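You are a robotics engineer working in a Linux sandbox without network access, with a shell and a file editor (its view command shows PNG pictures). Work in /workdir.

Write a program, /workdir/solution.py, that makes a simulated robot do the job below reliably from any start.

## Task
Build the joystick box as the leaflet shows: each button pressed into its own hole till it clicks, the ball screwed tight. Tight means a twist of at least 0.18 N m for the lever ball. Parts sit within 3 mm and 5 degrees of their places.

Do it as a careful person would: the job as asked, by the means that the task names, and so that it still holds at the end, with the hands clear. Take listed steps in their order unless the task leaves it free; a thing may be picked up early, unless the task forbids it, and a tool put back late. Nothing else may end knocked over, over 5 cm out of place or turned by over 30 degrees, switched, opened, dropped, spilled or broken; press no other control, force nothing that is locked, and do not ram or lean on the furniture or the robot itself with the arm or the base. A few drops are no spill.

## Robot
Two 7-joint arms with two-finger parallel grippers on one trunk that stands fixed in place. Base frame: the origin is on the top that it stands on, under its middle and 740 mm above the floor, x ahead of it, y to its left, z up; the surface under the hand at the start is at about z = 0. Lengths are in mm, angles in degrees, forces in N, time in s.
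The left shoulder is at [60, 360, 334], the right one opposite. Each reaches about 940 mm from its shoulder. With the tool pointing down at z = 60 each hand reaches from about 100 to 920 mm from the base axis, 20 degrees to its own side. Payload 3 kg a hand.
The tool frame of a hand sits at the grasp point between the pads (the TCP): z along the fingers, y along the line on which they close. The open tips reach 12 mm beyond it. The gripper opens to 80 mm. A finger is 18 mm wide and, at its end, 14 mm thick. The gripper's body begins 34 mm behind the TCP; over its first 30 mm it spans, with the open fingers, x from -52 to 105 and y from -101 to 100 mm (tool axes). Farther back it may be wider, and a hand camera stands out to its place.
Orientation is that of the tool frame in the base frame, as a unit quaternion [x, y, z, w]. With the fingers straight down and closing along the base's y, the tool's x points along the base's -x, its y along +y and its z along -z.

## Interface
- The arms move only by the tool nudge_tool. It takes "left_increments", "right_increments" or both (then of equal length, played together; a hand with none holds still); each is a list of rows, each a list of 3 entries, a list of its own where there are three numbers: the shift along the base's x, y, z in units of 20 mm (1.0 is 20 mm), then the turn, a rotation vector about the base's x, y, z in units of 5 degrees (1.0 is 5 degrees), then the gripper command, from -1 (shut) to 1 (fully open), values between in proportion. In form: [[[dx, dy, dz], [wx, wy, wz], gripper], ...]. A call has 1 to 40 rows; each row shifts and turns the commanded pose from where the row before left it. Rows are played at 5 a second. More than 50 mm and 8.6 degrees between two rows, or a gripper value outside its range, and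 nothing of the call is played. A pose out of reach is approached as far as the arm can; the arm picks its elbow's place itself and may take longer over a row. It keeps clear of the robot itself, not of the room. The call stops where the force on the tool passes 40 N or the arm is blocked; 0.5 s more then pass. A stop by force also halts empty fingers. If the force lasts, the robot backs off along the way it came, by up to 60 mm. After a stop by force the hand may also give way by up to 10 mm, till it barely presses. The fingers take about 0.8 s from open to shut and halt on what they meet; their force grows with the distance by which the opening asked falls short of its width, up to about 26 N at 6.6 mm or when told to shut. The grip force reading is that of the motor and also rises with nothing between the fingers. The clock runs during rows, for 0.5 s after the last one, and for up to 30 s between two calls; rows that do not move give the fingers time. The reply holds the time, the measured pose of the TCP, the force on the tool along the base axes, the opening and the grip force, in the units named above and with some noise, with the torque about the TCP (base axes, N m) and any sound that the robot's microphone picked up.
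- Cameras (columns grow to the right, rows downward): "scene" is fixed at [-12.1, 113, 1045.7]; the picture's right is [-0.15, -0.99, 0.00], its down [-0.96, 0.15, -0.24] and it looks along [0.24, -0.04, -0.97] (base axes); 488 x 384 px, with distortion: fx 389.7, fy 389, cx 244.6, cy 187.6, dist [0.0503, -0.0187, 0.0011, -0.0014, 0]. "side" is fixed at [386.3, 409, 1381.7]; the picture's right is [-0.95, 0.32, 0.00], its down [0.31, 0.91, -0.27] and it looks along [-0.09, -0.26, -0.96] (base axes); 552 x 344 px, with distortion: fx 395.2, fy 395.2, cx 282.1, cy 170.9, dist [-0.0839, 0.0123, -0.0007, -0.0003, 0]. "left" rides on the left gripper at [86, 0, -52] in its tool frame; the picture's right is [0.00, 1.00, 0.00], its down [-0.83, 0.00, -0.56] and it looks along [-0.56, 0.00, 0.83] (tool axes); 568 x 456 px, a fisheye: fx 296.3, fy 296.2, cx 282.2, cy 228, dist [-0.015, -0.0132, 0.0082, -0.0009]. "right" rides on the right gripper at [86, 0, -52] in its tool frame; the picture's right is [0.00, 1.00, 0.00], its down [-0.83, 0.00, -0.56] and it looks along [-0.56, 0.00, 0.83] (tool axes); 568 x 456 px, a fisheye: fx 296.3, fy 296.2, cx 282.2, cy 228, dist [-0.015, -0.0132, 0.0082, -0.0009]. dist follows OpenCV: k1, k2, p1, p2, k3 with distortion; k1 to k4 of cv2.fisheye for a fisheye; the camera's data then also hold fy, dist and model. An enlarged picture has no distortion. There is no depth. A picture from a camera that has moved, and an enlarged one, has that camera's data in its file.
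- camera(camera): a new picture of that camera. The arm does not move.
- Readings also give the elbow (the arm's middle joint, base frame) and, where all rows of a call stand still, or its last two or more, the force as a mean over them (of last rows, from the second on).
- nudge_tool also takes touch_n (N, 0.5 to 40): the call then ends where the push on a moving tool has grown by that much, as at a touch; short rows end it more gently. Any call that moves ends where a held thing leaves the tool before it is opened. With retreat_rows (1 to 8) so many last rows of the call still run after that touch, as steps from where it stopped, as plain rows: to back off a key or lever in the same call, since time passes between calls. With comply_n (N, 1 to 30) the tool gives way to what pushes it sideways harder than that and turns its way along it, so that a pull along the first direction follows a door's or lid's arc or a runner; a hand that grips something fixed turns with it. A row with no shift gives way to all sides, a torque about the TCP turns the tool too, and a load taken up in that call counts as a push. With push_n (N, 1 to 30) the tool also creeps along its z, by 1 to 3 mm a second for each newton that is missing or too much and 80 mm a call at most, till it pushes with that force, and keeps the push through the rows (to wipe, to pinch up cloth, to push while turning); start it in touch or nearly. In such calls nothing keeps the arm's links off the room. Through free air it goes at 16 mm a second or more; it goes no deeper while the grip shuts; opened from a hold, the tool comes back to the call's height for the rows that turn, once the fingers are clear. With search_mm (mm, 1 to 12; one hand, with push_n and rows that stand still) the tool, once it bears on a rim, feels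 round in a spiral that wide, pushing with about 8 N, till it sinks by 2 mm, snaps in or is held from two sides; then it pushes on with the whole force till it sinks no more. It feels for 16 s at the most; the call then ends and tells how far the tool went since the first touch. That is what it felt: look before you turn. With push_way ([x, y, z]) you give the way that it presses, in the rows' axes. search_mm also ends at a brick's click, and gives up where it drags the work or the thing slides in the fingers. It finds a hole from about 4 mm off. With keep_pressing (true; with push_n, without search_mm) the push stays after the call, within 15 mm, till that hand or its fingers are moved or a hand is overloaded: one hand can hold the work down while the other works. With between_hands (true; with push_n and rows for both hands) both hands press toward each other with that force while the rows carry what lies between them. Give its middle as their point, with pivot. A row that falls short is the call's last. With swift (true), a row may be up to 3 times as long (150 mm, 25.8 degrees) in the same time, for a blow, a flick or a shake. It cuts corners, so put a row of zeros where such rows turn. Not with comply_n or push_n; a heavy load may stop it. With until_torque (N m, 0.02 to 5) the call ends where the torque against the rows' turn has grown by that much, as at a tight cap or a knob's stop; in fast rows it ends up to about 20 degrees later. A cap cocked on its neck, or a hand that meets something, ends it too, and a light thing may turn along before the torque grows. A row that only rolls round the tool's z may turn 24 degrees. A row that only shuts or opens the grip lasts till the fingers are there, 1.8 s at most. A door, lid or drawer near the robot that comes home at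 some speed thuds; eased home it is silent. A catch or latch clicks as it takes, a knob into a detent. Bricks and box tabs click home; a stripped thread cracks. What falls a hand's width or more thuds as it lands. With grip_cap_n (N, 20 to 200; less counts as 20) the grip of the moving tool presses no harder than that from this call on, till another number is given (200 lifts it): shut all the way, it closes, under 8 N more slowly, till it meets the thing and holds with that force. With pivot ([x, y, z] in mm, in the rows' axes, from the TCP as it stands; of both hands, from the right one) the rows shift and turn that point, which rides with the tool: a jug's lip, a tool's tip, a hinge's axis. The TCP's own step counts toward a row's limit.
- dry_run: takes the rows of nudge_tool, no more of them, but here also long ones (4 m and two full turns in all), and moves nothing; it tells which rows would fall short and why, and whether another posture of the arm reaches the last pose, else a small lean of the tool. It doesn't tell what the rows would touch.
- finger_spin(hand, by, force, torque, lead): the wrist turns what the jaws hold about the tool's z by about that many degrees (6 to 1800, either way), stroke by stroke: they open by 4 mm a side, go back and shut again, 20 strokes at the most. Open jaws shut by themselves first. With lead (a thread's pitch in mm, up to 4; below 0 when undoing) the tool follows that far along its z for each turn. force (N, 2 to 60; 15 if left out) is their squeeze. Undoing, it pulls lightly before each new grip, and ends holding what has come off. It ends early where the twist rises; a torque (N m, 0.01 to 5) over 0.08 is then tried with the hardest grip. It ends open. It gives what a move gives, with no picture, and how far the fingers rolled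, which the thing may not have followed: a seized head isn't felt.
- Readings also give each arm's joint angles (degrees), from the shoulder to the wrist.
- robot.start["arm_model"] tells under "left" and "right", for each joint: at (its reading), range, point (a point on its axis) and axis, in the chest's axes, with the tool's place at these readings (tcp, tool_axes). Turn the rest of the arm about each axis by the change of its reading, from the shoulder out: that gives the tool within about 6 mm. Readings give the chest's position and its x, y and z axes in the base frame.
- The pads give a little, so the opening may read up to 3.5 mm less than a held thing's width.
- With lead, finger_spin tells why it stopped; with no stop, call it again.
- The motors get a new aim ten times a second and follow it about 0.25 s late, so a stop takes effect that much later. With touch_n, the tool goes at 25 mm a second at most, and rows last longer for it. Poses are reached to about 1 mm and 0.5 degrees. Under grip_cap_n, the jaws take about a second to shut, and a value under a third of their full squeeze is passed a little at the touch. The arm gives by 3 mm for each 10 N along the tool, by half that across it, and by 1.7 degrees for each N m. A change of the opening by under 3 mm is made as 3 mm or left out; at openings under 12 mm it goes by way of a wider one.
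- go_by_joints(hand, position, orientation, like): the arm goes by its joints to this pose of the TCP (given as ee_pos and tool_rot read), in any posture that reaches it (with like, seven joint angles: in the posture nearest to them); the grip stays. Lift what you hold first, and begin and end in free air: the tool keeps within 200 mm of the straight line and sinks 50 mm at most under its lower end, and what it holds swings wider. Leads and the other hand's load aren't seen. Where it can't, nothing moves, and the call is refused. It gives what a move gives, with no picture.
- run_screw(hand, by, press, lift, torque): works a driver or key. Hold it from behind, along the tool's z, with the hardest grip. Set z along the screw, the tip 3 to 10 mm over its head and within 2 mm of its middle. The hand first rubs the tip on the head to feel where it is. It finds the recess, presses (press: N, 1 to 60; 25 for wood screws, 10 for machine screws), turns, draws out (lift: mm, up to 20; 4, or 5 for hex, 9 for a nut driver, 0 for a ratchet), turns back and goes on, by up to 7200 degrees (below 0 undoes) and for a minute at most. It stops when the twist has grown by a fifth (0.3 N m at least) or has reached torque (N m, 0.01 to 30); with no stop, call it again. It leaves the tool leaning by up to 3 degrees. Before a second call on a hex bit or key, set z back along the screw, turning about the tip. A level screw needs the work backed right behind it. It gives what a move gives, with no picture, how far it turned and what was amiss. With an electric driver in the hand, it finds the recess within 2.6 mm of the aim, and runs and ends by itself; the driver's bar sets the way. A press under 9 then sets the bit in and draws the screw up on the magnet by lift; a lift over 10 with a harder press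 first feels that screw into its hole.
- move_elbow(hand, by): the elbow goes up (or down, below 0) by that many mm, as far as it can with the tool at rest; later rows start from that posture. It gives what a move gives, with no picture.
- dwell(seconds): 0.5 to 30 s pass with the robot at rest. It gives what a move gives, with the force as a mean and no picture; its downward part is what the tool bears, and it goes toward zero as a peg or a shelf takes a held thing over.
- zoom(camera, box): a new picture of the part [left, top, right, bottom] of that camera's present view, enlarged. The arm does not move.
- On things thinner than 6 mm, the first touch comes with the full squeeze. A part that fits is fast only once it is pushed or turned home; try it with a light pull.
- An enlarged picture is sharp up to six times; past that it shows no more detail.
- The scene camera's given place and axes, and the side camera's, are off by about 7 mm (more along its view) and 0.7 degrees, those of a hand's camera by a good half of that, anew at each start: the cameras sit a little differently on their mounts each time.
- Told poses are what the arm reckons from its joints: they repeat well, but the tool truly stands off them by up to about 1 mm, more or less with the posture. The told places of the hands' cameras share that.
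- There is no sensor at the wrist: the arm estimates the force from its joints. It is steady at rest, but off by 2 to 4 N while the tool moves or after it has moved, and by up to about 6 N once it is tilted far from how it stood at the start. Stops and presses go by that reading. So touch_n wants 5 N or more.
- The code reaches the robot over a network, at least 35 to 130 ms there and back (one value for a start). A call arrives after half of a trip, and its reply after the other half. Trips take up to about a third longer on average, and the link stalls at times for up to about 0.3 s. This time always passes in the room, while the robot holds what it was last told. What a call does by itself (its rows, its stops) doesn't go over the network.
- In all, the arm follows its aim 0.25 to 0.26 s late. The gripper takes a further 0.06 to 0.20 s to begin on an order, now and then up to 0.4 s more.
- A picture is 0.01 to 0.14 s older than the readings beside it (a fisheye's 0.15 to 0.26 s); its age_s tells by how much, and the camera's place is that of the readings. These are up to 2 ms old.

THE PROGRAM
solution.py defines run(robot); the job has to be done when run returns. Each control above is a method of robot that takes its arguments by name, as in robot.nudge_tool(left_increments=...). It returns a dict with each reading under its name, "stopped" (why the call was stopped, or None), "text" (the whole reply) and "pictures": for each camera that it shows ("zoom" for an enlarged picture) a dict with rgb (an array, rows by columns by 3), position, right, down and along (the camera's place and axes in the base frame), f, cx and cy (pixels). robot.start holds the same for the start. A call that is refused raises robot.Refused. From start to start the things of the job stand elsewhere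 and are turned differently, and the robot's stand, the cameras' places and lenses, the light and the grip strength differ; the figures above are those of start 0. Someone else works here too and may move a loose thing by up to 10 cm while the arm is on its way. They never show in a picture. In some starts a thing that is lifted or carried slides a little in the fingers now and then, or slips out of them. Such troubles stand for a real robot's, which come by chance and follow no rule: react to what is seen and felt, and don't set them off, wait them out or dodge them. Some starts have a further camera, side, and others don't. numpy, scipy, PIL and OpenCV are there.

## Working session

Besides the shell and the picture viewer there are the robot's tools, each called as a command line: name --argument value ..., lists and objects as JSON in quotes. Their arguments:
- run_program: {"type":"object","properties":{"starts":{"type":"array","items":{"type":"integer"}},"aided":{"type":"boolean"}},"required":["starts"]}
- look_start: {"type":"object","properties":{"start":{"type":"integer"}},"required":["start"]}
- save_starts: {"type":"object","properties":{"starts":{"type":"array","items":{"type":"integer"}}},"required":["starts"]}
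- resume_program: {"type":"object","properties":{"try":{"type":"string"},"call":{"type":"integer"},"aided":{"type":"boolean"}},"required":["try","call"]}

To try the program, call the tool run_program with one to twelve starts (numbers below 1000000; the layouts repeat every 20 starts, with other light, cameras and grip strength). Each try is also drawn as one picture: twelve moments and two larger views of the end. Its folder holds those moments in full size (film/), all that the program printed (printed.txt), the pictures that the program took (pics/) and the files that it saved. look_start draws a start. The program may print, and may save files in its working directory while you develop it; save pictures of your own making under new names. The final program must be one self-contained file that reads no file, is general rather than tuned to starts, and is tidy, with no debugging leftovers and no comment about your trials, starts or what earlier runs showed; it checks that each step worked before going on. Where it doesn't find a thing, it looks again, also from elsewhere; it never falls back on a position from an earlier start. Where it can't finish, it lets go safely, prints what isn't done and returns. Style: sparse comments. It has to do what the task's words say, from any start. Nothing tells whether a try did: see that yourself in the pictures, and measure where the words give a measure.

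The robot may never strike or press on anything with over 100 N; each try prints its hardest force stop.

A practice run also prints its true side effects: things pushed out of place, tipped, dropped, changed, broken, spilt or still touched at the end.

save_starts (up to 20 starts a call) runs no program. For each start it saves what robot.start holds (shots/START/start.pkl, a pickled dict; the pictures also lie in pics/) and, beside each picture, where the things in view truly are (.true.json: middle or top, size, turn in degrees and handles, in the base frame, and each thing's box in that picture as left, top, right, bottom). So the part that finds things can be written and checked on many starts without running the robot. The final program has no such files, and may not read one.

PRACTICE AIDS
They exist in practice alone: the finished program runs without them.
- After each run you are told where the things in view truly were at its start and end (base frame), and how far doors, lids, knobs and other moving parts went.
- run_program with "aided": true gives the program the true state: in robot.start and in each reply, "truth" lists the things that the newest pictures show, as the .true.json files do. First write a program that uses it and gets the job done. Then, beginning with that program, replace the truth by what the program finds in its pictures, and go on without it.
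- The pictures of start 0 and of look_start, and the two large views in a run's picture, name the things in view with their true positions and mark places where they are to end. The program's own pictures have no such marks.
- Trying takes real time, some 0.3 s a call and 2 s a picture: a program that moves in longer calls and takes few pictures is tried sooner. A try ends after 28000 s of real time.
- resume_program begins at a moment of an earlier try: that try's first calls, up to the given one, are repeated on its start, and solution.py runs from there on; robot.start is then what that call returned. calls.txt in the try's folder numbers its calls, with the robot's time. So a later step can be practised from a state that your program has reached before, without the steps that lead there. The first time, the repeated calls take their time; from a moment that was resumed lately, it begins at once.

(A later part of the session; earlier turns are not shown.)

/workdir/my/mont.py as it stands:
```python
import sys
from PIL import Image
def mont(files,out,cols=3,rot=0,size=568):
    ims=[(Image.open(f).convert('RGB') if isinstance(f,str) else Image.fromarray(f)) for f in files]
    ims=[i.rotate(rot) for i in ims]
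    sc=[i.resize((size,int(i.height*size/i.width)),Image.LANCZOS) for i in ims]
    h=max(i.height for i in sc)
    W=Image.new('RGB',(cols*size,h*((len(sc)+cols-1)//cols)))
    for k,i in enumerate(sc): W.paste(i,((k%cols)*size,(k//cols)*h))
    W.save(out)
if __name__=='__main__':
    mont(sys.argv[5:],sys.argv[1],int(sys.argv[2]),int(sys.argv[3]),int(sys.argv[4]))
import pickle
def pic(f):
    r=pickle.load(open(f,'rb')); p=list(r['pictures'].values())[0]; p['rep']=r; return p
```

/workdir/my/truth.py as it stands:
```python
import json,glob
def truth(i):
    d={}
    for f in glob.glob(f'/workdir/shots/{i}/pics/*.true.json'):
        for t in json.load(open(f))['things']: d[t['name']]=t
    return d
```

View /workdir/my/scenes0.png

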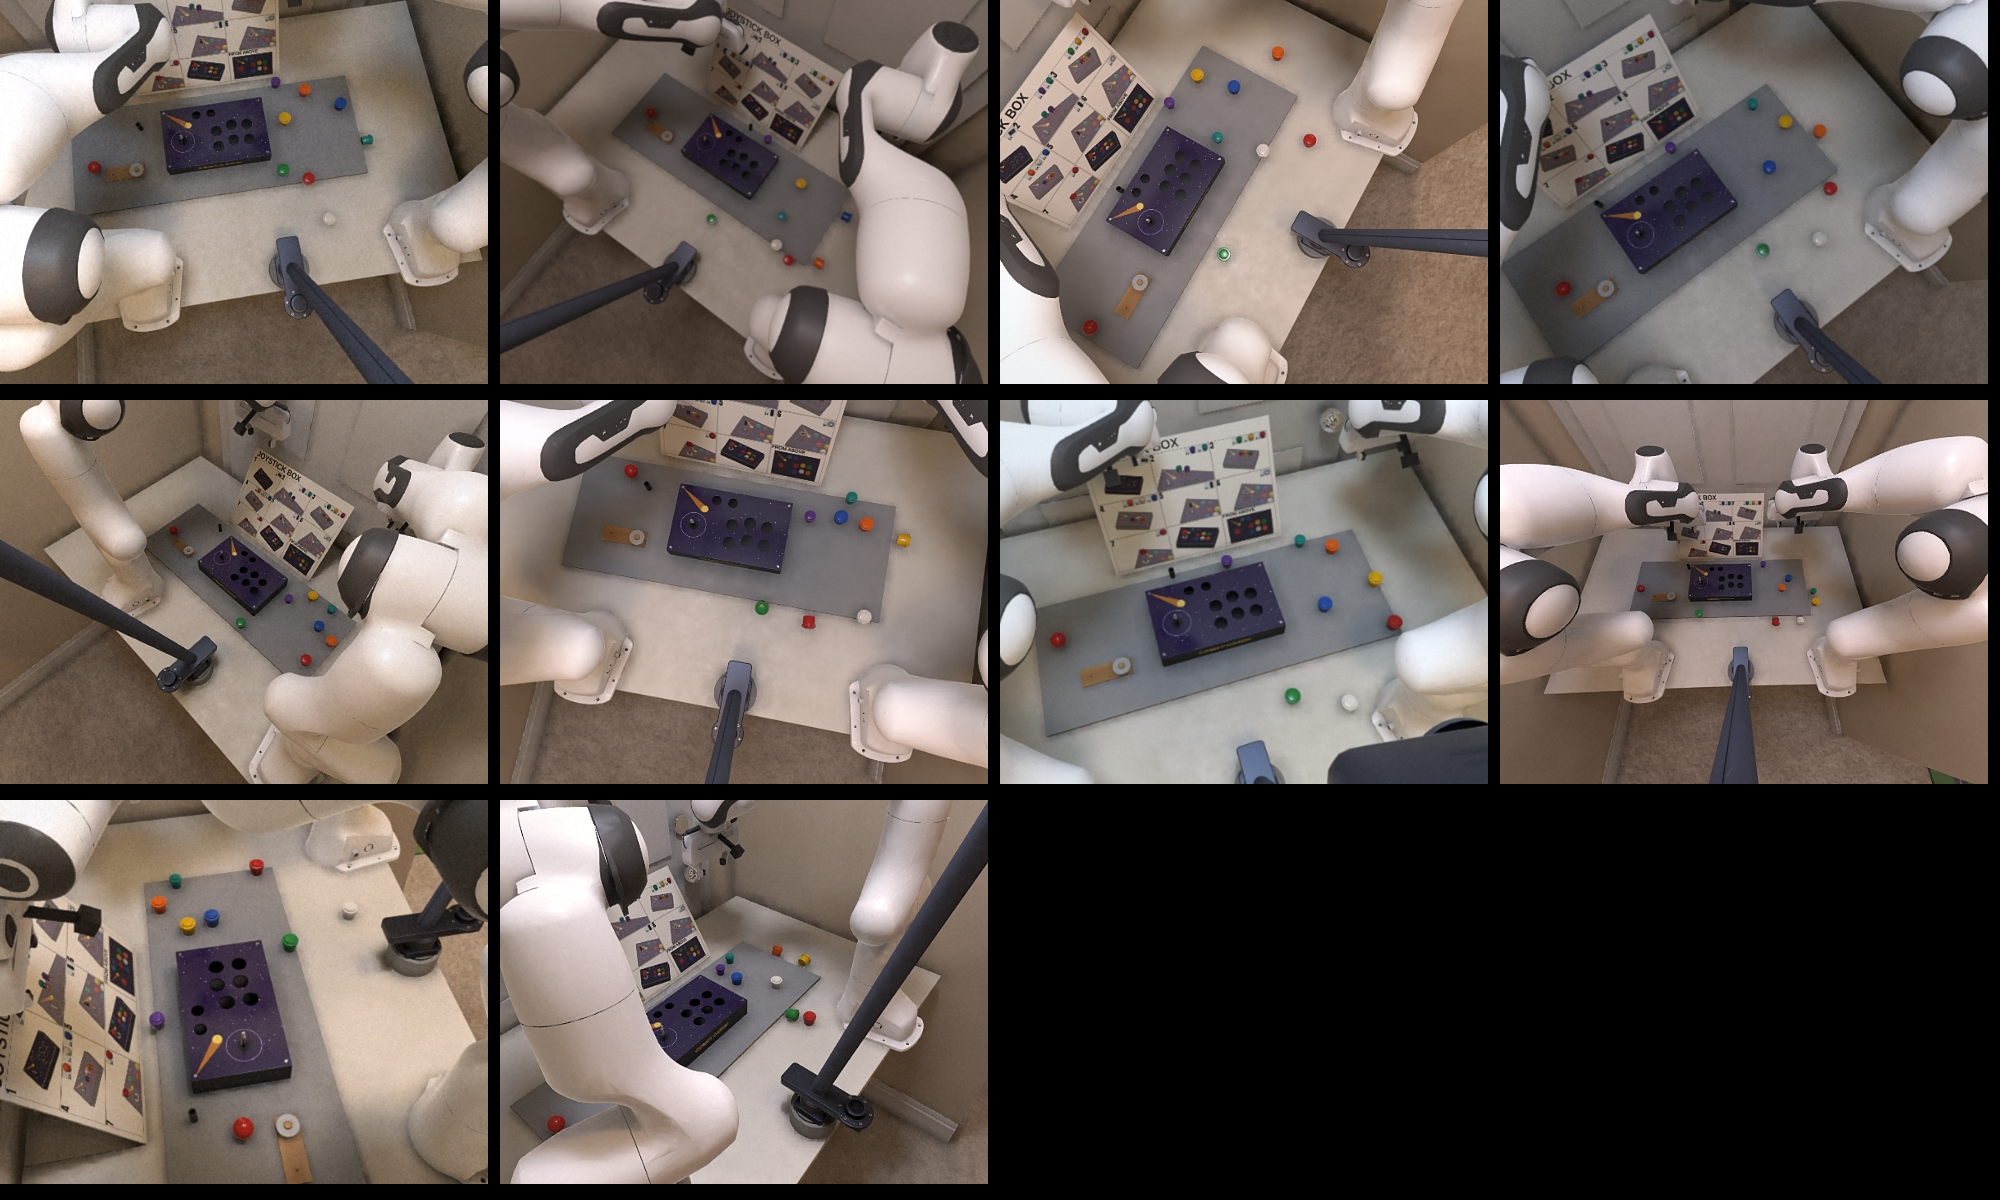

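View /workdir/my/scenes1.png

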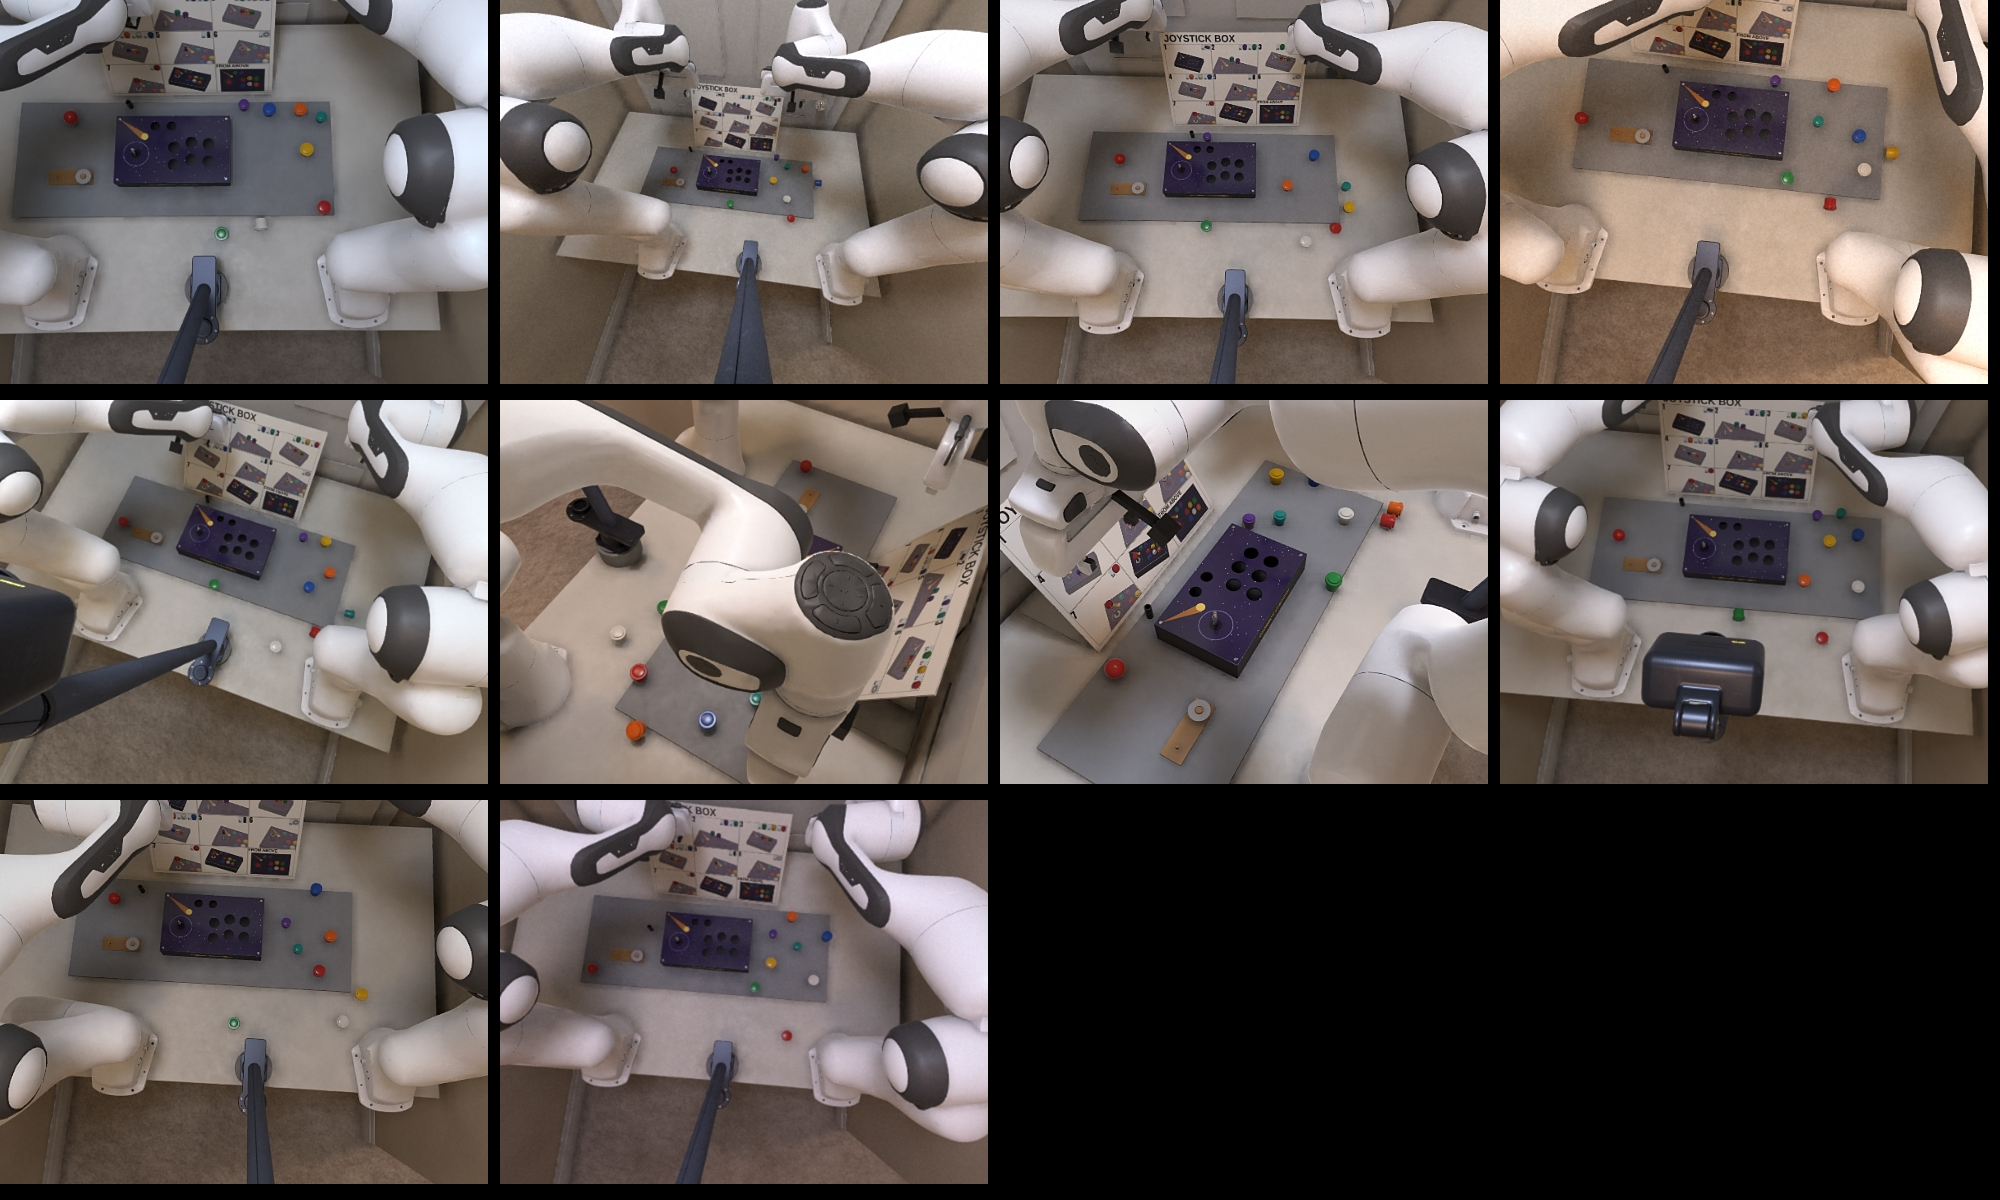

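```bash
cd /workdir; cat > my/tab.py <<'E'
import sys; sys.path.insert(0,'my')
from truth import truth
import numpy as np
for i in range(20):
    d=truth(i); c=d.get('joystick case',{}).get('centre')
    s=f'L{i} case {c and c[:2]} '
    for k,t in sorted(d.items()):
        if 'button' in k or 'ball' in k or 'sleeve' in k or 'washer' in k:
            n=k.split()[1]
            x,y,z=t['centre']
            s+=f"{n[:3]}({x:.0f},{y:.0f},{z:.0f}{',t%d'%t['tilt'] if t['tilt']>1 else ''}) "
    print(s)
E
python3 my/tab.py
```

```text
L0 case [385.0, 135.0] was(325,361,22) blu(430,-226,24) gre(262,-32,24) ora(487,-134,24) red(227,-95,24) whi(113,-128,15) yel(409,-63,24) bal(348,472,26) sle(448,341,25) pur(524,-57,24) tea(317,-281,13,t83) 
L1 case [385.0, 85.0] was(325,311,22) blu(433,-342,16,t83) gre(177,11,15) ora(257,-345,16,t82) red(210,-262,15) whi(227,-206,24) yel(440,-162,24) bal(363,412,26) sle(516,91,25) pur(512,16,24) tea(314,-171,24) 
L2 case None was(325,311,22) blu(383,-243,24) gre(183,151,15) ora(331,-392,15) red(138,-215,15) whi(229,-127,24) yel(484,-222,24) bal(370,455,26) sle(492,142,25) pur(508,-119,24) tea(349,-100,24) 
L3 case [385.0, 85.0] was(325,311,22) blu(331,-175,24) gre(176,-37,15) ora(332,-339,15) red(198,-265,15) whi(116,-164,15) yel(402,-281,24) bal(383,389,26) sle(505,216,25) pur(520,-6,24) tea(492,-244,24) 
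L4 case None was(275,361,22) blu(367,-185,24) gre(197,5,24) ora(352,-244,24) red(248,-225,24) whi(145,-215,15) yel(442,-101,24) bal(298,477,26) sle(434,355,25) pur(377,-49,24) tea(446,-177,24) 
L5 case [385.0, 85.0] was(325,311,22) blu(466,-179,24) gre(210,-26,19,t23) ora(459,-243,24) red(194,-145,16,t83) whi(231,-271,24) yel(440,-343,16,t82) bal(490,361,26) sle(459,311,25) pur(454,-103,24) tea(520,-197,24) 
L6 case [385.0, -15.0] was(325,211,22) blu(336,-265,24) gre(155,-122,15) ora(480,-339,24) red(248,-399,24) whi(108,-232,15) yel(365,-403,24) bal(424,333,26) sle(519,55,25) pur(512,-79,24) tea(518,-269,24) 
L7 case [385.0, 85.0] was(325,311,22) blu(405,-232,24) gre(235,178,24) ora(353,-196,24) red(194,-153,16,t83) whi(195,-259,16,t83) yel(283,-342,15) bal(365,451,26) sle(480,247,25) pur(487,-117,24) tea(338,-340,15) 
L8 case [385.0, 85.0] was(325,311,22) blu(386,-162,24) gre(238,-65,24) ora(494,-222,24) red(264,-302,24) whi(90,-137,15) yel(439,-148,24) bal(397,304,26) sle(474,269,25) pur(519,76,24) tea(452,-290,24) 
L9 case [385.0, -15.0] was(325,211,22) blu(404,-236,24) gre(198,-221,16,t83) ora(397,-430,19,t23) red(156,-237,15) whi(304,-294,24) yel(303,-445,16,t83) bal(396,351,26) sle(417,148,25) pur(469,-238,24) tea(483,-298,24) 
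L10 case [335.0, 85.0] was(275,311,22) blu(446,-155,24) gre(130,-34,15) ora(446,-234,24) red(192,-285,24) whi(151,-130,16,t83) yel(339,-247,24) bal(429,351,26) sle(463,203,25) pur(459,-90,24) tea(425,-287,24) 
L11 case [385.0, 135.0] was(325,361,22) blu(403,-287,16,t83) gre(241,110,24) ora(466,-224,24) red(210,-162,19,t22) whi(294,-140,24) yel(383,-74,24) bal(384,408,26) sle(515,357,25) pur(519,-82,24) tea(471,-138,24) 
L12 case [385.0, 85.0] was(325,311,22) blu(442,-241,24) gre(208,93,15) ora(338,-153,24) red(209,-295,19,t21) whi(165,-204,15) yel(273,-341,15) bal(421,378,26) sle(512,154,25) pur(502,104,24) tea(341,-338,15) 
L13 case [385.0, -15.0] was(325,211,22) blu(381,-345,24) gre(252,-172,24) ora(510,-269,24) red(199,-288,16,t83) whi(295,-364,24) yel(350,-435,16,t83) bal(354,373,26) sle(510,174,25) pur(506,-117,24) tea(409,-238,24) 
L14 case [335.0, 85.0] was(275,311,22) blu(278,-209,24) gre(185,72,24) ora(345,-257,24) red(148,-269,16,t83) whi(67,-170,15) yel(446,-216,24) bal(290,436,26) sle(464,206,25) pur(437,-143,24) tea(242,-353,13,t83) 
L15 case [385.0, 85.0] was(325,311,22) blu(400,-255,24) gre(190,-89,15) ora(293,-330,19,t22) red(233,-240,24) whi(141,-188,15) yel(507,-251,24) bal(274,458,26) sle(541,241,13,t65) pur(428,-106,24) tea(461,-176,24) 
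L16 case [385.0, 135.0] was(325,361,22) blu(389,-247,24) gre(234,8,24) ora(194,-250,16,t83) red(196,-208,16,t83) whi(281,-168,24) yel(468,-208,24) bal(493,367,26) sle(510,241,25) pur(456,-54,24) tea(403,-95,24) 
L17 case [335.0, 35.0] was(275,261,22) blu(411,-296,24) gre(154,14,16,t82) ora(264,-155,24) red(110,-211,15) whi(258,-300,24) yel(384,-218,24) bal(353,370,26) sle(470,207,25) pur(461,-180,24) tea(473,-247,24) 
L18 case [385.0, 135.0] was(325,361,22) blu(519,-154,24) gre(116,60,15) ora(379,-198,24) red(276,-169,24) whi(139,-238,15) yel(218,-289,15) bal(456,426,26) sle(490,352,25) pur(412,-71,24) tea(337,-107,24) 
L19 case [385.0, 85.0] was(325,311,22) blu(442,-302,24) gre(252,-80,24) ora(500,-183,24) red(107,-192,15) whi(291,-265,24) yel(336,-125,24) bal(269,445,26) sle(421,279,25) pur(435,-125,24) tea(400,-207,24) 
```

```bash
cd /workdir; python3 - <<'E'
import pickle,sys,json
sys.path.insert(0,'my')
from truth import truth
s=pickle.load(open('shots/0/start.pkl','rb'))
print(s.keys())
am=s['arm_model']; print(json.dumps(am['right'])[:1500])
print(truth(0)['small teal arcade button']); print(truth(15)['shaft sleeve']); print(truth(0)['joystick case'])
p=s['pictures']['left']; print({k:v for k,v in p.items() if k!='rgb'})
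for i in list(range(20)):
    s=pickle.load(open(f'shots/{i}/start.pkl','rb')); print(i,s['left_ee_pos'],s['left_tool_rot'],s['right_ee_pos'],s['right_tool_rot'], truth(i).get('joystick box leaflet',{}).get('centre'), truth(i).get('joystick box leaflet',{}).get('yaw'))
E
ls runs/010_start0
```

```text
dict_keys(['stopped', 'text', 'clock', 'left_ee_pos', 'left_tool_rot', 'left_force', 'left_torque', 'left_grip_width', 'left_grasp_force', 'left_joint angles', 'left_elbow', 'right_ee_pos', 'right_tool_rot', 'right_force', 'right_torque', 'right_grip_width', 'right_grasp_force', 'right_joint angles', 'right_elbow', 'chest position', 'chest axes', 'pictures', 'arm_model'])
{"at": [22.92, 14.0, 5.68, 104.72, -1.53, 61.36, 29.17], "range": [[-164.0, 164.0], [-99.0, 99.0], [-164.0, 164.0], [6.0, 174.0], [-164.0, 164.0], [-33.0, 179.0], [-209.0, 119.0]], "point": [[60.0, -360.0, 0.0], [60.0, -360.0, 0.0], [130.4, -330.2, 306.6], [200.6, -291.7, 286.8], [530.4, -110.0, 175.1], [530.4, -110.0, 175.1], [607.2, -67.1, 68.0]], "axis": [[0.0, 0.0, 1.0], [-0.3895, 0.921, 0.0], [0.2228, 0.0942, 0.9703], [-0.476, 0.8791, 0.0239], [0.7662, 0.4279, -0.4794], [-0.4874, 0.8732, 0.0006], [-0.0005, 0.0004, -1.0]], "slides": [false, false, false, false, false, false, false], "tcp": [607.2, -67.1, -32.0], "tool_axes": [[-1.0, 0.0, 0.0005], [0.0, 1.0, 0.0004], [-0.0005, 0.0004, -1.0]]}
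{'name': 'small teal arcade button', 'centre': [317.0, -281.0, 13.0], 'size': [28.0, 28.0, 30.0], 'yaw': 169.0, 'tilt': 83, 'foot_top_z': [-7.0, 34.0]}
{'name': 'shaft sleeve', 'centre': [541.0, 241.0, 13.0], 'size': [14.0, 14.0, 32.0], 'yaw': -80.0, 'tilt': 65, 'foot_top_z': [-2.0, 28.0], 'box': [298, 69, 310, 95]}
{'name': 'joystick case', 'centre': [385.0, 135.0, 55.0], 'size': [280.0, 170.0, 91.0], 'yaw': -90.0, 'tilt': 0, 'foot_top_z': [9.0, 100.0], 'box': [-13, -42, 271, 166]}
{'position': array([394.2, 288. , 340.2]), 'right': array([-2.2e-03,  1.0e+00, -2.0e-04]), 'down': array([0.8263, 0.0019, 0.5633]), 'along': array([ 0.5633,  0.0011, -0.8263]), 'f': 296.3, 'cx': 282.2, 'cy': 228.0, 'fy': 296.2, 'dist': array([-0.015 , -0.0132,  0.0082, -0.0009]), 'model': 'fisheye', 'age_s': 0.236}
0 [479.7, 289.0, 288.8] [-0.001, 1.0, 0.0, 0.0] [607.2, -66.8, 302.0] [0.0, 1.0, 0.0, 0.0] [650.0, 135.0, 133.0] -90.0
1 [552.7, 245.8, 303.3] [0.0, 1.0, 0.0, -0.001] [552.4, -246.3, 364.9] [0.0, 1.0, 0.0, 0.0] [648.0, 115.0, 133.0] -91.0
2 [551.0, 356.5, 355.6] [0.002, 1.0, 0.0, 0.0] [632.0, -176.3, 367.1] [0.0, 1.0, 0.0, 0.0] [647.0, 78.0, 133.0] -90.0
3 [608.3, 217.2, 356.1] [0.0, 1.0, 0.0, 0.0] [645.4, -249.2, 316.4] [0.0, 1.0, 0.0, 0.0] [650.0, 85.0, 133.0] -90.0
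4 [598.0, 305.1, 358.1] [0.002, 1.0, 0.001, 0.001] [637.3, -214.8, 284.1] [0.001, 1.0, 0.0, 0.0] [593.0, 160.0, 133.0] -91.0
5 [529.9, 264.5, 306.5] [0.001, 1.0, 0.0, 0.0] [621.0, -273.4, 340.2] [-0.001, 1.0, 0.0, 0.0] [646.0, 89.0, 133.0] -91.0
6 [609.6, 117.1, 324.5] [0.0, 1.0, 0.0, 0.0] [545.2, -435.8, 264.2] [0.0, 1.0, 0.0, 0.0] [656.0, -27.0, 133.0] -90.0
7 [477.3, 214.5, 282.9] [0.001, 1.0, 0.0, 0.0] [518.4, -211.1, 262.8] [0.0, 1.0, 0.0, 0.0] [641.0, 95.0, 133.0] -90.0
8 [641.1, 163.6, 326.9] [-0.001, 1.0, 0.0, -0.001] [497.9, -289.2, 281.3] [-0.002, 1.0, -0.001, 0.001] [650.0, 85.0, 133.0] -90.0
9 [650.3, 46.6, 355.6] [-0.001, 1.0, 0.0, 0.0] [585.5, -352.0, 277.4] [0.0, 1.0, 0.0, 0.0] [647.0, -80.0, 133.0] -88.0
10 [530.9, 178.0, 303.9] [-0.001, 1.0, 0.0, 0.0] [605.2, -325.8, 285.5] [-0.001, 1.0, 0.0, 0.0] [592.0, 48.0, 133.0] -90.0
11 [521.8, 341.5, 360.5] [-0.001, 1.0, 0.0, 0.0] [514.1, -76.0, 364.4] [0.0, 1.0, 0.0, 0.0] [650.0, 135.0, 133.0] -90.0
12 [631.5, 272.6, 328.8] [0.0, 1.0, 0.0, 0.0] [589.6, -218.5, 304.0] [0.0, 1.0, 0.0, 0.0] [651.0, 13.0, 133.0] -89.0
13 [558.2, 55.9, 355.7] [0.0, 1.0, 0.0, 0.0] [508.5, -417.3, 371.4] [0.0, 1.0, 0.0, 0.0] [649.0, 61.0, 133.0] -91.0
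14 [493.8, 229.8, 272.9] [0.0, 1.0, 0.0, -0.002] [510.1, -258.4, 362.2] [0.0, 1.0, 0.0, 0.0] [589.0, 99.0, 133.0] -90.0
15 [587.4, 214.0, 352.4] [-0.001, 1.0, 0.0, 0.0] [558.3, -263.1, 326.7] [-0.001, 1.0, 0.0, 0.0] [650.0, 85.0, 133.0] -90.0
16 [459.8, 320.3, 338.9] [0.001, 1.0, 0.0, 0.0] [493.5, -175.9, 350.4] [0.001, 1.0, 0.0, 0.0] [646.0, 139.0, 133.0] -90.0
17 [598.4, 253.9, 356.9] [0.0, 1.0, 0.0, 0.0] [490.1, -209.7, 349.7] [0.0, 1.0, 0.0, -0.001] [602.0, 51.0, 133.0] -89.0
18 [470.3, 292.0, 358.4] [0.0, 1.0, 0.0, 0.0] [651.4, -164.2, 366.3] [0.002, 1.0, 0.0, 0.0] [653.0, 118.0, 133.0] -90.0
19 [571.9, 209.3, 307.3] [0.0, 1.0, 0.0, 0.0] [542.3, -257.3, 353.3] [0.001, 1.0, 0.001, -0.001] [645.0, 73.0, 133.0] -91.0
calls.txt
film
film.png
h0.pkl
h1.pkl
p0.pkl
p1.pkl
p2.pkl
pics
printed.txt
solution.py
v0.pkl
v1.pkl
v2.pkl
v3.pkl
```

```bash
cd /workdir; python3 - <<'E'
import sys; sys.path.insert(0,'my')
from mont import *
import numpy as np
for f in ['004_start0/cl0z','004_start0/shaftz','003_start0/r4z','003_start0/r3z']:
    p=pic('runs/'+f+'.pkl'); print({k:v for k,v in p.items() if k not in('rgb','rep')}); print(p['rep']['text'][:400])
mont([pic('runs/'+f+'.pkl')['rgb'] for f in ['004_start0/cl0','004_start0/cl0z','004_start0/shaftz','003_start0/r4z','003_start0/r3z','010_start0/v0']],'my/m1.png',3,0,568)
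E
ls runs/005_start0 runs/006_start0 runs/008_start0; cat runs/004_start0/solution.py | tail -25
```

```text
{'position': array([384.6, 133.7, 354.9]), 'right': array([5.e-04, 1.e+00, 8.e-04]), 'down': array([ 1.0e+00, -5.0e-04,  6.1e-03]), 'along': array([ 6.1e-03,  7.0e-04, -1.0e+00]), 'f': 454.4, 'cx': 284.3, 'cy': 283.8, 'age_s': 0.247}
1.53 times; it has an f, cx and cy of its own
{'position': array([262.9, 219. , 167.8]), 'right': array([-6.e-03,  1.e+00,  8.e-04]), 'down': array([0.5855, 0.0029, 0.8107]), 'along': array([ 0.8106,  0.0054, -0.5855]), 'f': 1361.2, 'cx': 284.7, 'cy': 283.8, 'age_s': 0.194}
4.59 times; it has an f, cx and cy of its own
{'position': array([ 344.1, -226.2,  111.9]), 'right': array([-8.0e-04,  1.0e+00,  3.2e-03]), 'down': array([ 0.8269, -0.0011,  0.5623]), 'along': array([ 0.5623,  0.0031, -0.8269]), 'f': 755.4, 'cx': 278.2, 'cy': 216.8, 'age_s': 0.185}
2.55 times; it has an f, cx and cy of its own
{'position': array([ 230.6, -280.2,  112. ]), 'right': array([-0.0015,  1.    , -0.0046]), 'down': array([0.8273, 0.0038, 0.5619]), 'along': array([ 0.5619, -0.0029, -0.8273]), 'f': 755.4, 'cx': 278.2, 'cy': 216.8, 'age_s': 0.175}
2.55 times; it has an f, cx and cy of its own
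runs/005_start0:
bluedone.pkl
blueheld.pkl
bluein.pkl
blueover.pkl
bluerel.pkl
calls.txt
film
film.png
pics
printed.txt
purpledone.pkl
purpleheld.pkl
purplein.pkl
purpleover.pkl
purplerel.pkl
solution.py
yellowdone.pkl
yellowheld.pkl
yellowin.pkl
yellowover.pkl
yellowrel.pkl

runs/006_start0:
b0.pkl
b1.pkl
b2.pkl
bdone.pkl
bheld.pkl
bin.pkl
bover.pkl
calls.txt
film
film.png
pics
printed.txt
slheld.pkl
slin.pkl
slover.pkl
solution.py
wdone.pkl
wgrip.pkl
wheld.pkl
win.pkl
wover.pkl
wpre.pkl

runs/008_start0:
b0.pkl
b1.pkl
b2.pkl
bdone.pkl
bheld.pkl
bin.pkl
bover.pkl
calls.txt
film
film.png
pics
printed.txt
solution.py
wdone.pkl
win.pkl
        r=a.r.zoom(camera=h,box=zoom); r['pose']=a.pose(h); a.save(r,name+'z')
def run(robot):
    a=A(robot)
    a.go('right',[400,-350,330],ori(0))
    T=[385,135,55]
    Z=[132,78,432,378]
    for k,(d,yaw,pitch) in enumerate([(300,0,34),(300,0,10),(260,45,20),(260,90,20),(300,-45,20),(260,-90,10),(220,0,0),(300,-30,0),(300,30,0)]):
        look(a,'left',T,d,yaw,pitch,f'cl{k}',Z)
    a.go('left',[400,400,330],ori(0))
    for k,(d,yaw,pitch) in enumerate([(300,0,34),(300,0,10),(260,45,20),(260,90,20),(300,-45,20),(260,-90,10),(220,0,0),(300,-30,0),(300,30,0)]):
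        look(a,'right',T,d,yaw,pitch,f'cr{k}',Z)
    # shaft close-up
    look(a,'right',[385,220,80],150,0,-20,'shaft',[222,168,342,288])
    a.go('right',[400,-100,250],ori(0))
    # fingers of right seen by left
    a.go('left',[400,150,330],ori(0))
    a.go('left',[400,100,300],ori(-90,-40),hold=2)
    r=robot.camera(camera='left'); r['pose']=a.pose('left'); r['other']=a.pose('right'); a.save(r,'f0')
    r=robot.zoom(camera='left',box=[184,100,384,300]); r['other']=a.pose('right'); a.save(r,'f0z')
    a.go('right',None,ori(90),hold=2)
    r=robot.camera(camera='left'); r['pose']=a.pose('left'); r['other']=a.pose('right'); a.save(r,'f1')
    r=robot.zoom(camera='left',box=[184,100,384,300]); r['other']=a.pose('right'); a.save(r,'f1z')
    a.go('right',None,None,g=-1,hold=5)
    r=robot.zoom(camera='left',box=[184,100,384,300]); r['other']=a.pose('right'); a.save(r,'f2z')
    r=robot.zoom(camera='right',box=[224,290,344,410]); a.save(r,'f3z')
```

View /workdir/my/m1.png

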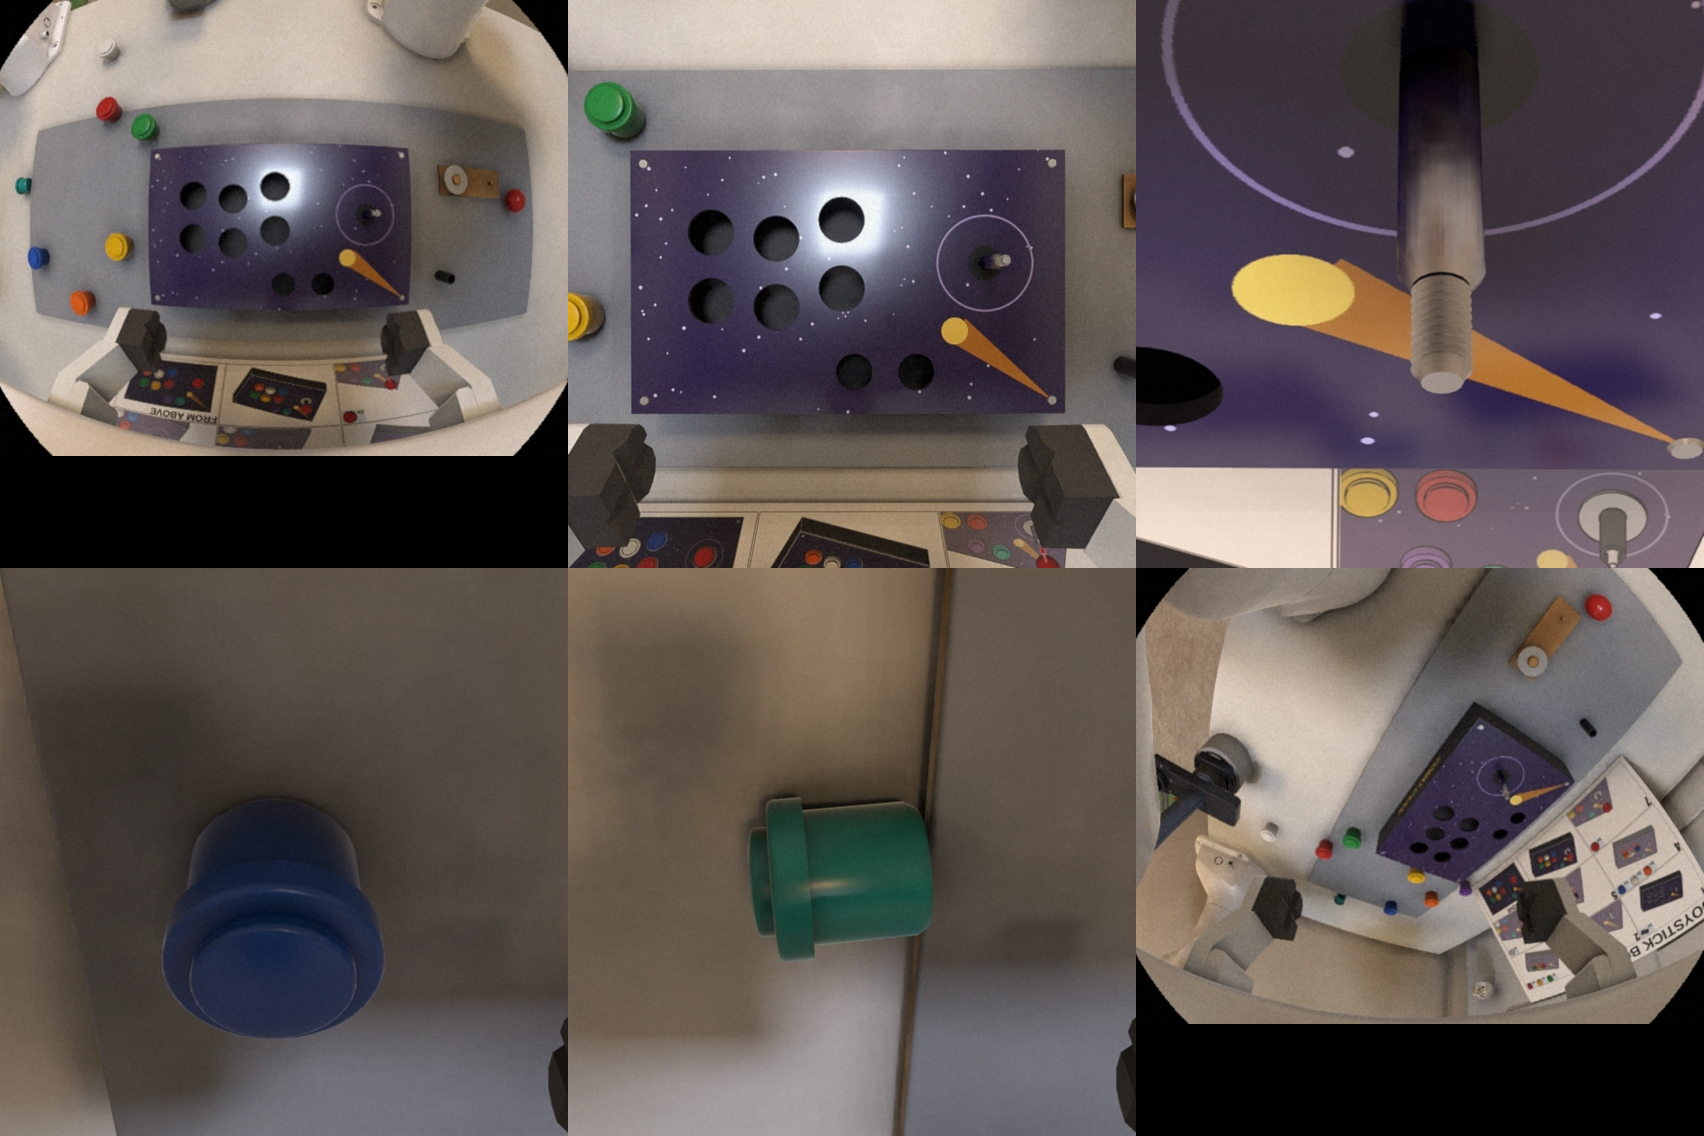

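```bash
cd /workdir; mkdir -p src; cat > src/a_head.py <<'E'
"""Assembles the joystick box: eight buttons, then sleeve, dust washer and lever ball."""
from dataclasses import dataclass

import cv2
import numpy as np
from scipy.ndimage import gaussian_filter1d, map_coordinates
from scipy.optimize import linear_sum_assignment
from scipy.spatial.transform import Rotation

UP = np.array([0.0, 0.0, 1.0])
TOOL_DOWN = np.diag([-1.0, 1.0, -1.0])
CAMERA_PLACE = np.array([86.0, 0.0, -52.0])
CAMERA_AXES = np.array([[0, 1, 0], [-0.8267, 0, -0.5626], [-0.5626, 0, 0.8267]]).T

# The kit, in mm. Places on the case are from the middle of its top.
BOARD_TOP, CASE_TOP = 9.0, 59.0
BOARD_HALF, CASE_HALF = np.array([150.0, 400.0]), np.array([85.0, 140.0])
SHAFT, SHAFT_HEIGHT = np.array([-12.0, 88.0, 0.0]), 41.0
HOLES = {"teal": (58, 44), "purple": (58, 4),
         "red": (4, -4), "yellow": (16, -46), "green": (12, -88),
         "blue": (-40, -4), "white": (-28, -46), "orange": (-32, -88)}
SMALL_BUTTONS = ("teal", "purple")
STEPS = [*HOLES, "sleeve", "washer", "ball"]


class Trouble(Exception):
    """A step did not go as planned."""


def unit(v):
    return v / (np.linalg.norm(v, axis=-1, keepdims=True) + 1e-12)


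def turn(vector):
    return Rotation.from_rotvec(vector, degrees=True).as_matrix()


def turn_between(first, second):
    return Rotation.from_matrix(second @ first.T).as_rotvec(degrees=True)


def angle(a, b):
    return np.degrees(np.arccos(np.clip(unit(a) @ unit(b), -1, 1)))


def swing(a, b):
    """Rotation vector of the shortest turn from direction a to direction b."""
    return unit(np.cross(a, b)) * angle(a, b)


def wrap(degrees):
    return (degrees + 180) % 360 - 180


def heading(v):
    return np.degrees(np.arctan2(v[1], v[0]))


def tool_axes(yaw, pitch=0.0):
    return turn(UP * yaw) @ turn([0, pitch, 0]) @ TOOL_DOWN


@dataclass
class Pose:
    p: np.ndarray
    R: np.ndarray

    def __matmul__(self, other):
        return Pose(self.out(other.p), self.R @ other.R)

    def inverse(self):
        return Pose(-self.p @ self.R, self.R.T)

    def out(self, points):
        return np.asarray(points) @ self.R.T + self.p

    def into(self, points):
        return (np.asarray(points) - self.p) @ self.R

    def shifted(self, shift):
        return Pose(self.p + shift, self.R)

    def nudged(self, change):
        return Pose(self.p + change[:3], turn(change[3:]) @ self.R)

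    @property
    def axis(self):
        return self.R[:, 2]
E
cat > src/c_view.py <<'E'


class View:
    """A picture of a hand camera, with the pose of the tool that carried it."""

    def __init__(self, picture, tcp, mount):
        self.rgb = picture["rgb"]
        self.focal = np.array([picture["f"], picture.get("fy", picture["f"])])
        self.centre = np.array([picture["cx"], picture["cy"]])
        self.dist = picture["dist"] if picture.get("model") == "fisheye" else None
        told = np.array([picture["right"], picture["down"], picture["along"]]).T
        self.tool = Pose(tcp, Rotation.from_matrix(told @ CAMERA_AXES.T).as_matrix())
        self.set_mount(mount)

    def set_mount(self, mount):
        self.eye = self.tool @ Pose(CAMERA_PLACE, CAMERA_AXES).nudged(mount)

    def bend(self, theta):
        return theta * (1 + sum(k * theta ** (2 * i + 2) for i, k in enumerate(self.dist)))

    def project(self, points):
        q = self.eye.into(points)
        if self.dist is None:
            flat = q[..., :2] / np.maximum(q[..., 2:], 1e-3)
        else:
            r = np.linalg.norm(q[..., :2], axis=-1, keepdims=True) + 1e-9
            flat = q[..., :2] / r * self.bend(np.minimum(np.arctan2(r, q[..., 2:]), 1.4))
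        return flat * self.focal + self.centre

    def shows(self, pixels, border=3):
        size = np.array(self.rgb.shape[1::-1])
        inside = np.all((pixels >= border) & (pixels <= size - 1 - border), axis=-1)
        if self.dist is not None:
            inside &= np.linalg.norm(pixels - self.centre, axis=-1) < 0.52 * size[0] - border
        return inside
E
cat > my/rec.py <<'E'


# ---------------- development only ----------------
import pickle, time
class Rec:
    def __init__(s, robot):
        s._r = robot; s.start = robot.start; s.Refused = robot.Refused; s.last = robot.start; s.n = 0; s.truth = {}
        s._t(robot.start)
    def _t(s, r):
        for t in r.get('truth') or []: s.truth[t['name']] = t
    def __getattr__(s, k):
        f = getattr(s._r, k)
        def g(**kw):
            r = f(**kw); s.n += 1; s._t(r)
            if 'left_ee_pos' in r: s.last = r
            return r
        return g
    def T(s, n):
        n = {'case': 'joystick case', 'red': 'red arc'}.get(n, n)
        for k, t in s.truth.items():
            if n in k: return t
E
cat > my/build.py <<'E'
import sys,glob
s=''.join(open(f).read() for f in sorted(glob.glob('/workdir/src/*.py')))
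open('/workdir/my/core.py','w').write(s)
for t in sys.argv[1:]: s+=open('/workdir/my/%s.py'%t).read()
open('/workdir/solution.py','w').write(s)
compile(s,'solution.py','exec')
E
cat > my/t_collect.py <<'E'

def run(robot):
    R=Rec(robot)
    aim={h:Pose(np.array(R.start[h+'_ee_pos']),Rotation.from_quat(R.start[h+'_tool_rot']).as_matrix()) for h in('left','right')}
    def go(goals):
        n=1
        for h,g in goals.items():
            n=max(n,int(np.ceil(np.linalg.norm(g.p-aim[h].p)/40)),int(np.ceil(np.linalg.norm(turn_between(aim[h].R,g.R))/8)))
        kw={}
        for h,g in goals.items():
            kw[h+'_increments']=[[list((g.p-aim[h].p)/n/20),list(turn_between(aim[h].R,g.R)/n/5),1]]*n+[[[0,0,0],[0,0,0],1]]*2
            aim[h]=g
        r=R.nudge_tool(**kw)
        for h,g in goals.items():
            e=np.linalg.norm(np.array(r[h+'_ee_pos'])-g.p)
            if e>2 or r['stopped']: print(h,g.p,'err',e,r['stopped'])
    out={}
    def pic(h,name,box=None):
        r=R.camera(camera=h) if box is None else R.zoom(camera=h,box=[int(b) for b in box])
        p=list(r['pictures'].values())[0]
        out[name]=(p,np.array(R.last[h+'_ee_pos']))
        return View(p,np.array(R.last[h+'_ee_pos']),np.zeros(6))
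    P=lambda x,y,z,yaw=0,pitch=0:Pose(np.array([x,y,z],float),tool_axes(yaw,pitch))
    go({h:Pose(np.r_[aim[h].p[:2],400],aim[h].R) for h in aim})
    go({'left':P(380,260,350,0,28),'right':P(380,-200,350,0,28)})
    V={h:pic(h,'s'+h) for h in aim}
    R.camera(camera='scene')
    for n in STEPS:
        t=R.T(n)
        if t is None: print('no truth',n); continue
        h='right' if t['centre'][1]<40 else 'left'
        uv=V[h].project(np.array(t['centre'])); c=np.clip(uv,[48,48],[568-48,456-48])
        pic(h,'z'+n,[*(c-47),*(c+47)])
    c=np.array(R.T('case')['centre'][:2]+[59.])
    for h,o in(('left','right'),('right','left')):
        s=1 if h=='left' else -1
        go({o:P(480,-340*s,480),h:P(380,c[1]+s*60,330,0,10)})
        for k,(yaw,pitch,d) in enumerate([(0,32,210),(-s*85,5,215),(s*55,5,215)]):
            Rt=tool_axes(yaw,pitch); eye=Pose(np.zeros(3),Rt)@Pose(CAMERA_PLACE,CAMERA_AXES)
            ray=eye.R@unit(np.array([0,-.15,1]))
            go({h:Pose(c+[-10,0,0]-ray*d-eye.p,Rt)})
            pic(h,f'c{h}{k}'); pic(h,f'c{h}{k}z',[124,20,444,340])
        go({h:P(380,c[1]+s*60,330,0,10)})
    pickle.dump((out,R.truth),open('data.pkl','wb'))
    print('clock',R.last['clock'])
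E
python3 my/build.py rec t_collect
```

```text
(no output)
```

run_program --starts '[20]' --aided true

```text
start 20: the program ran to its end; ended at 38 s after 38 calls; force stops 0; side effects: none; picture: runs/014_start20/film.png
truly, at the start (base frame, mm): shaft sleeve middle [448.0, 341.0, 25.0], turned 175.0 degrees; dust washer middle [325.0, 361.0, 22.0], turned 90.0 degrees; large red arcade button middle [227.0, -95.0, 24.0], turned -146.0 degrees; large yellow arcade button middle [409.0, -63.0, 24.0], turned -78.0 degrees; large green arcade button middle [262.0, -32.0, 24.0], turned 107.0 degrees; large blue arcade button middle [430.0, -226.0, 24.0], turned -94.0 degrees; large white arcade button middle [113.0, -128.0, 15.0], turned 81.0 degrees; large orange arcade button middle [487.0, -134.0, 24.0], turned -144.0 degrees; small teal arcade button middle [316.0, -281.0, 13.0], turned 169.0 degrees; small purple arcade button middle [524.0, -57.0, 24.0], turned -83.0 degrees; lever ball middle [348.0, 472.0, 26.0], turned 154.0 degrees; joystick box leaflet middle [650.0, 135.0, 133.0], turned -90.0 degrees; joystick case middle [385.0, 135.0, 55.0], turned -90.0 degrees; peg rest middle [325.0, 395.0, 17.0], turned -90.0 degrees; grey project board middle [375.0, 135.0, 5.0], turned -90.0 degrees
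truly, at the end (base frame, mm): shaft sleeve middle [448.0, 341.0, 25.0], turned 175.0 degrees; dust washer middle [325.0, 361.0, 22.0], turned 90.0 degrees; large red arcade button middle [227.0, -95.0, 24.0], turned -146.0 degrees; large yellow arcade button middle [409.0, -63.0, 24.0], turned -78.0 degrees; large green arcade button middle [262.0, -32.0, 24.0], turned 107.0 degrees; large blue arcade button middle [430.0, -226.0, 24.0], turned -94.0 degrees; large white arcade button middle [113.0, -128.0, 15.0], turned 81.0 degrees; large orange arcade button middle [487.0, -134.0, 24.0], turned -144.0 degrees; small teal arcade button middle [316.0, -281.0, 13.0], turned 169.0 degrees; small purple arcade button middle [524.0, -57.0, 24.0], turned -83.0 degrees; lever ball middle [348.0, 472.0, 26.0], turned 154.0 degrees; joystick case middle [385.0, 135.0, 55.0], turned -90.0 degrees; grey project board middle [375.0, 135.0, 5.0], turned -90.0 degrees; joystick box leaflet middle [650.0, 135.0, 133.0], turned -90.0 degrees
clock 37.6
```

```bash
cd /workdir; python3 - <<'E'
import sys; sys.path.insert(0,'my')
from mont import *
import pickle
o,t=pickle.load(open('runs/014_start20/data.pkl','rb'))
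print(list(o))
mont([o[k][0]['rgb'] for k in ['sleft','sright','cleft0','cleft1z','cleft2z','cright1']],'my/m1.png',3,0,568)
mont([o[k][0]['rgb'] for k in o if k[0]=='z'],'my/m2.png',6,0,300)
E
```

```text
['sleft', 'sright', 'zteal', 'zpurple', 'zred', 'zyellow', 'zgreen', 'zblue', 'zwhite', 'zorange', 'zsleeve', 'zwasher', 'zball', 'cleft0', 'cleft0z', 'cleft1', 'cleft1z', 'cleft2', 'cleft2z', 'cright0', 'cright0z', 'cright1', 'cright1z', 'cright2', 'cright2z']
```

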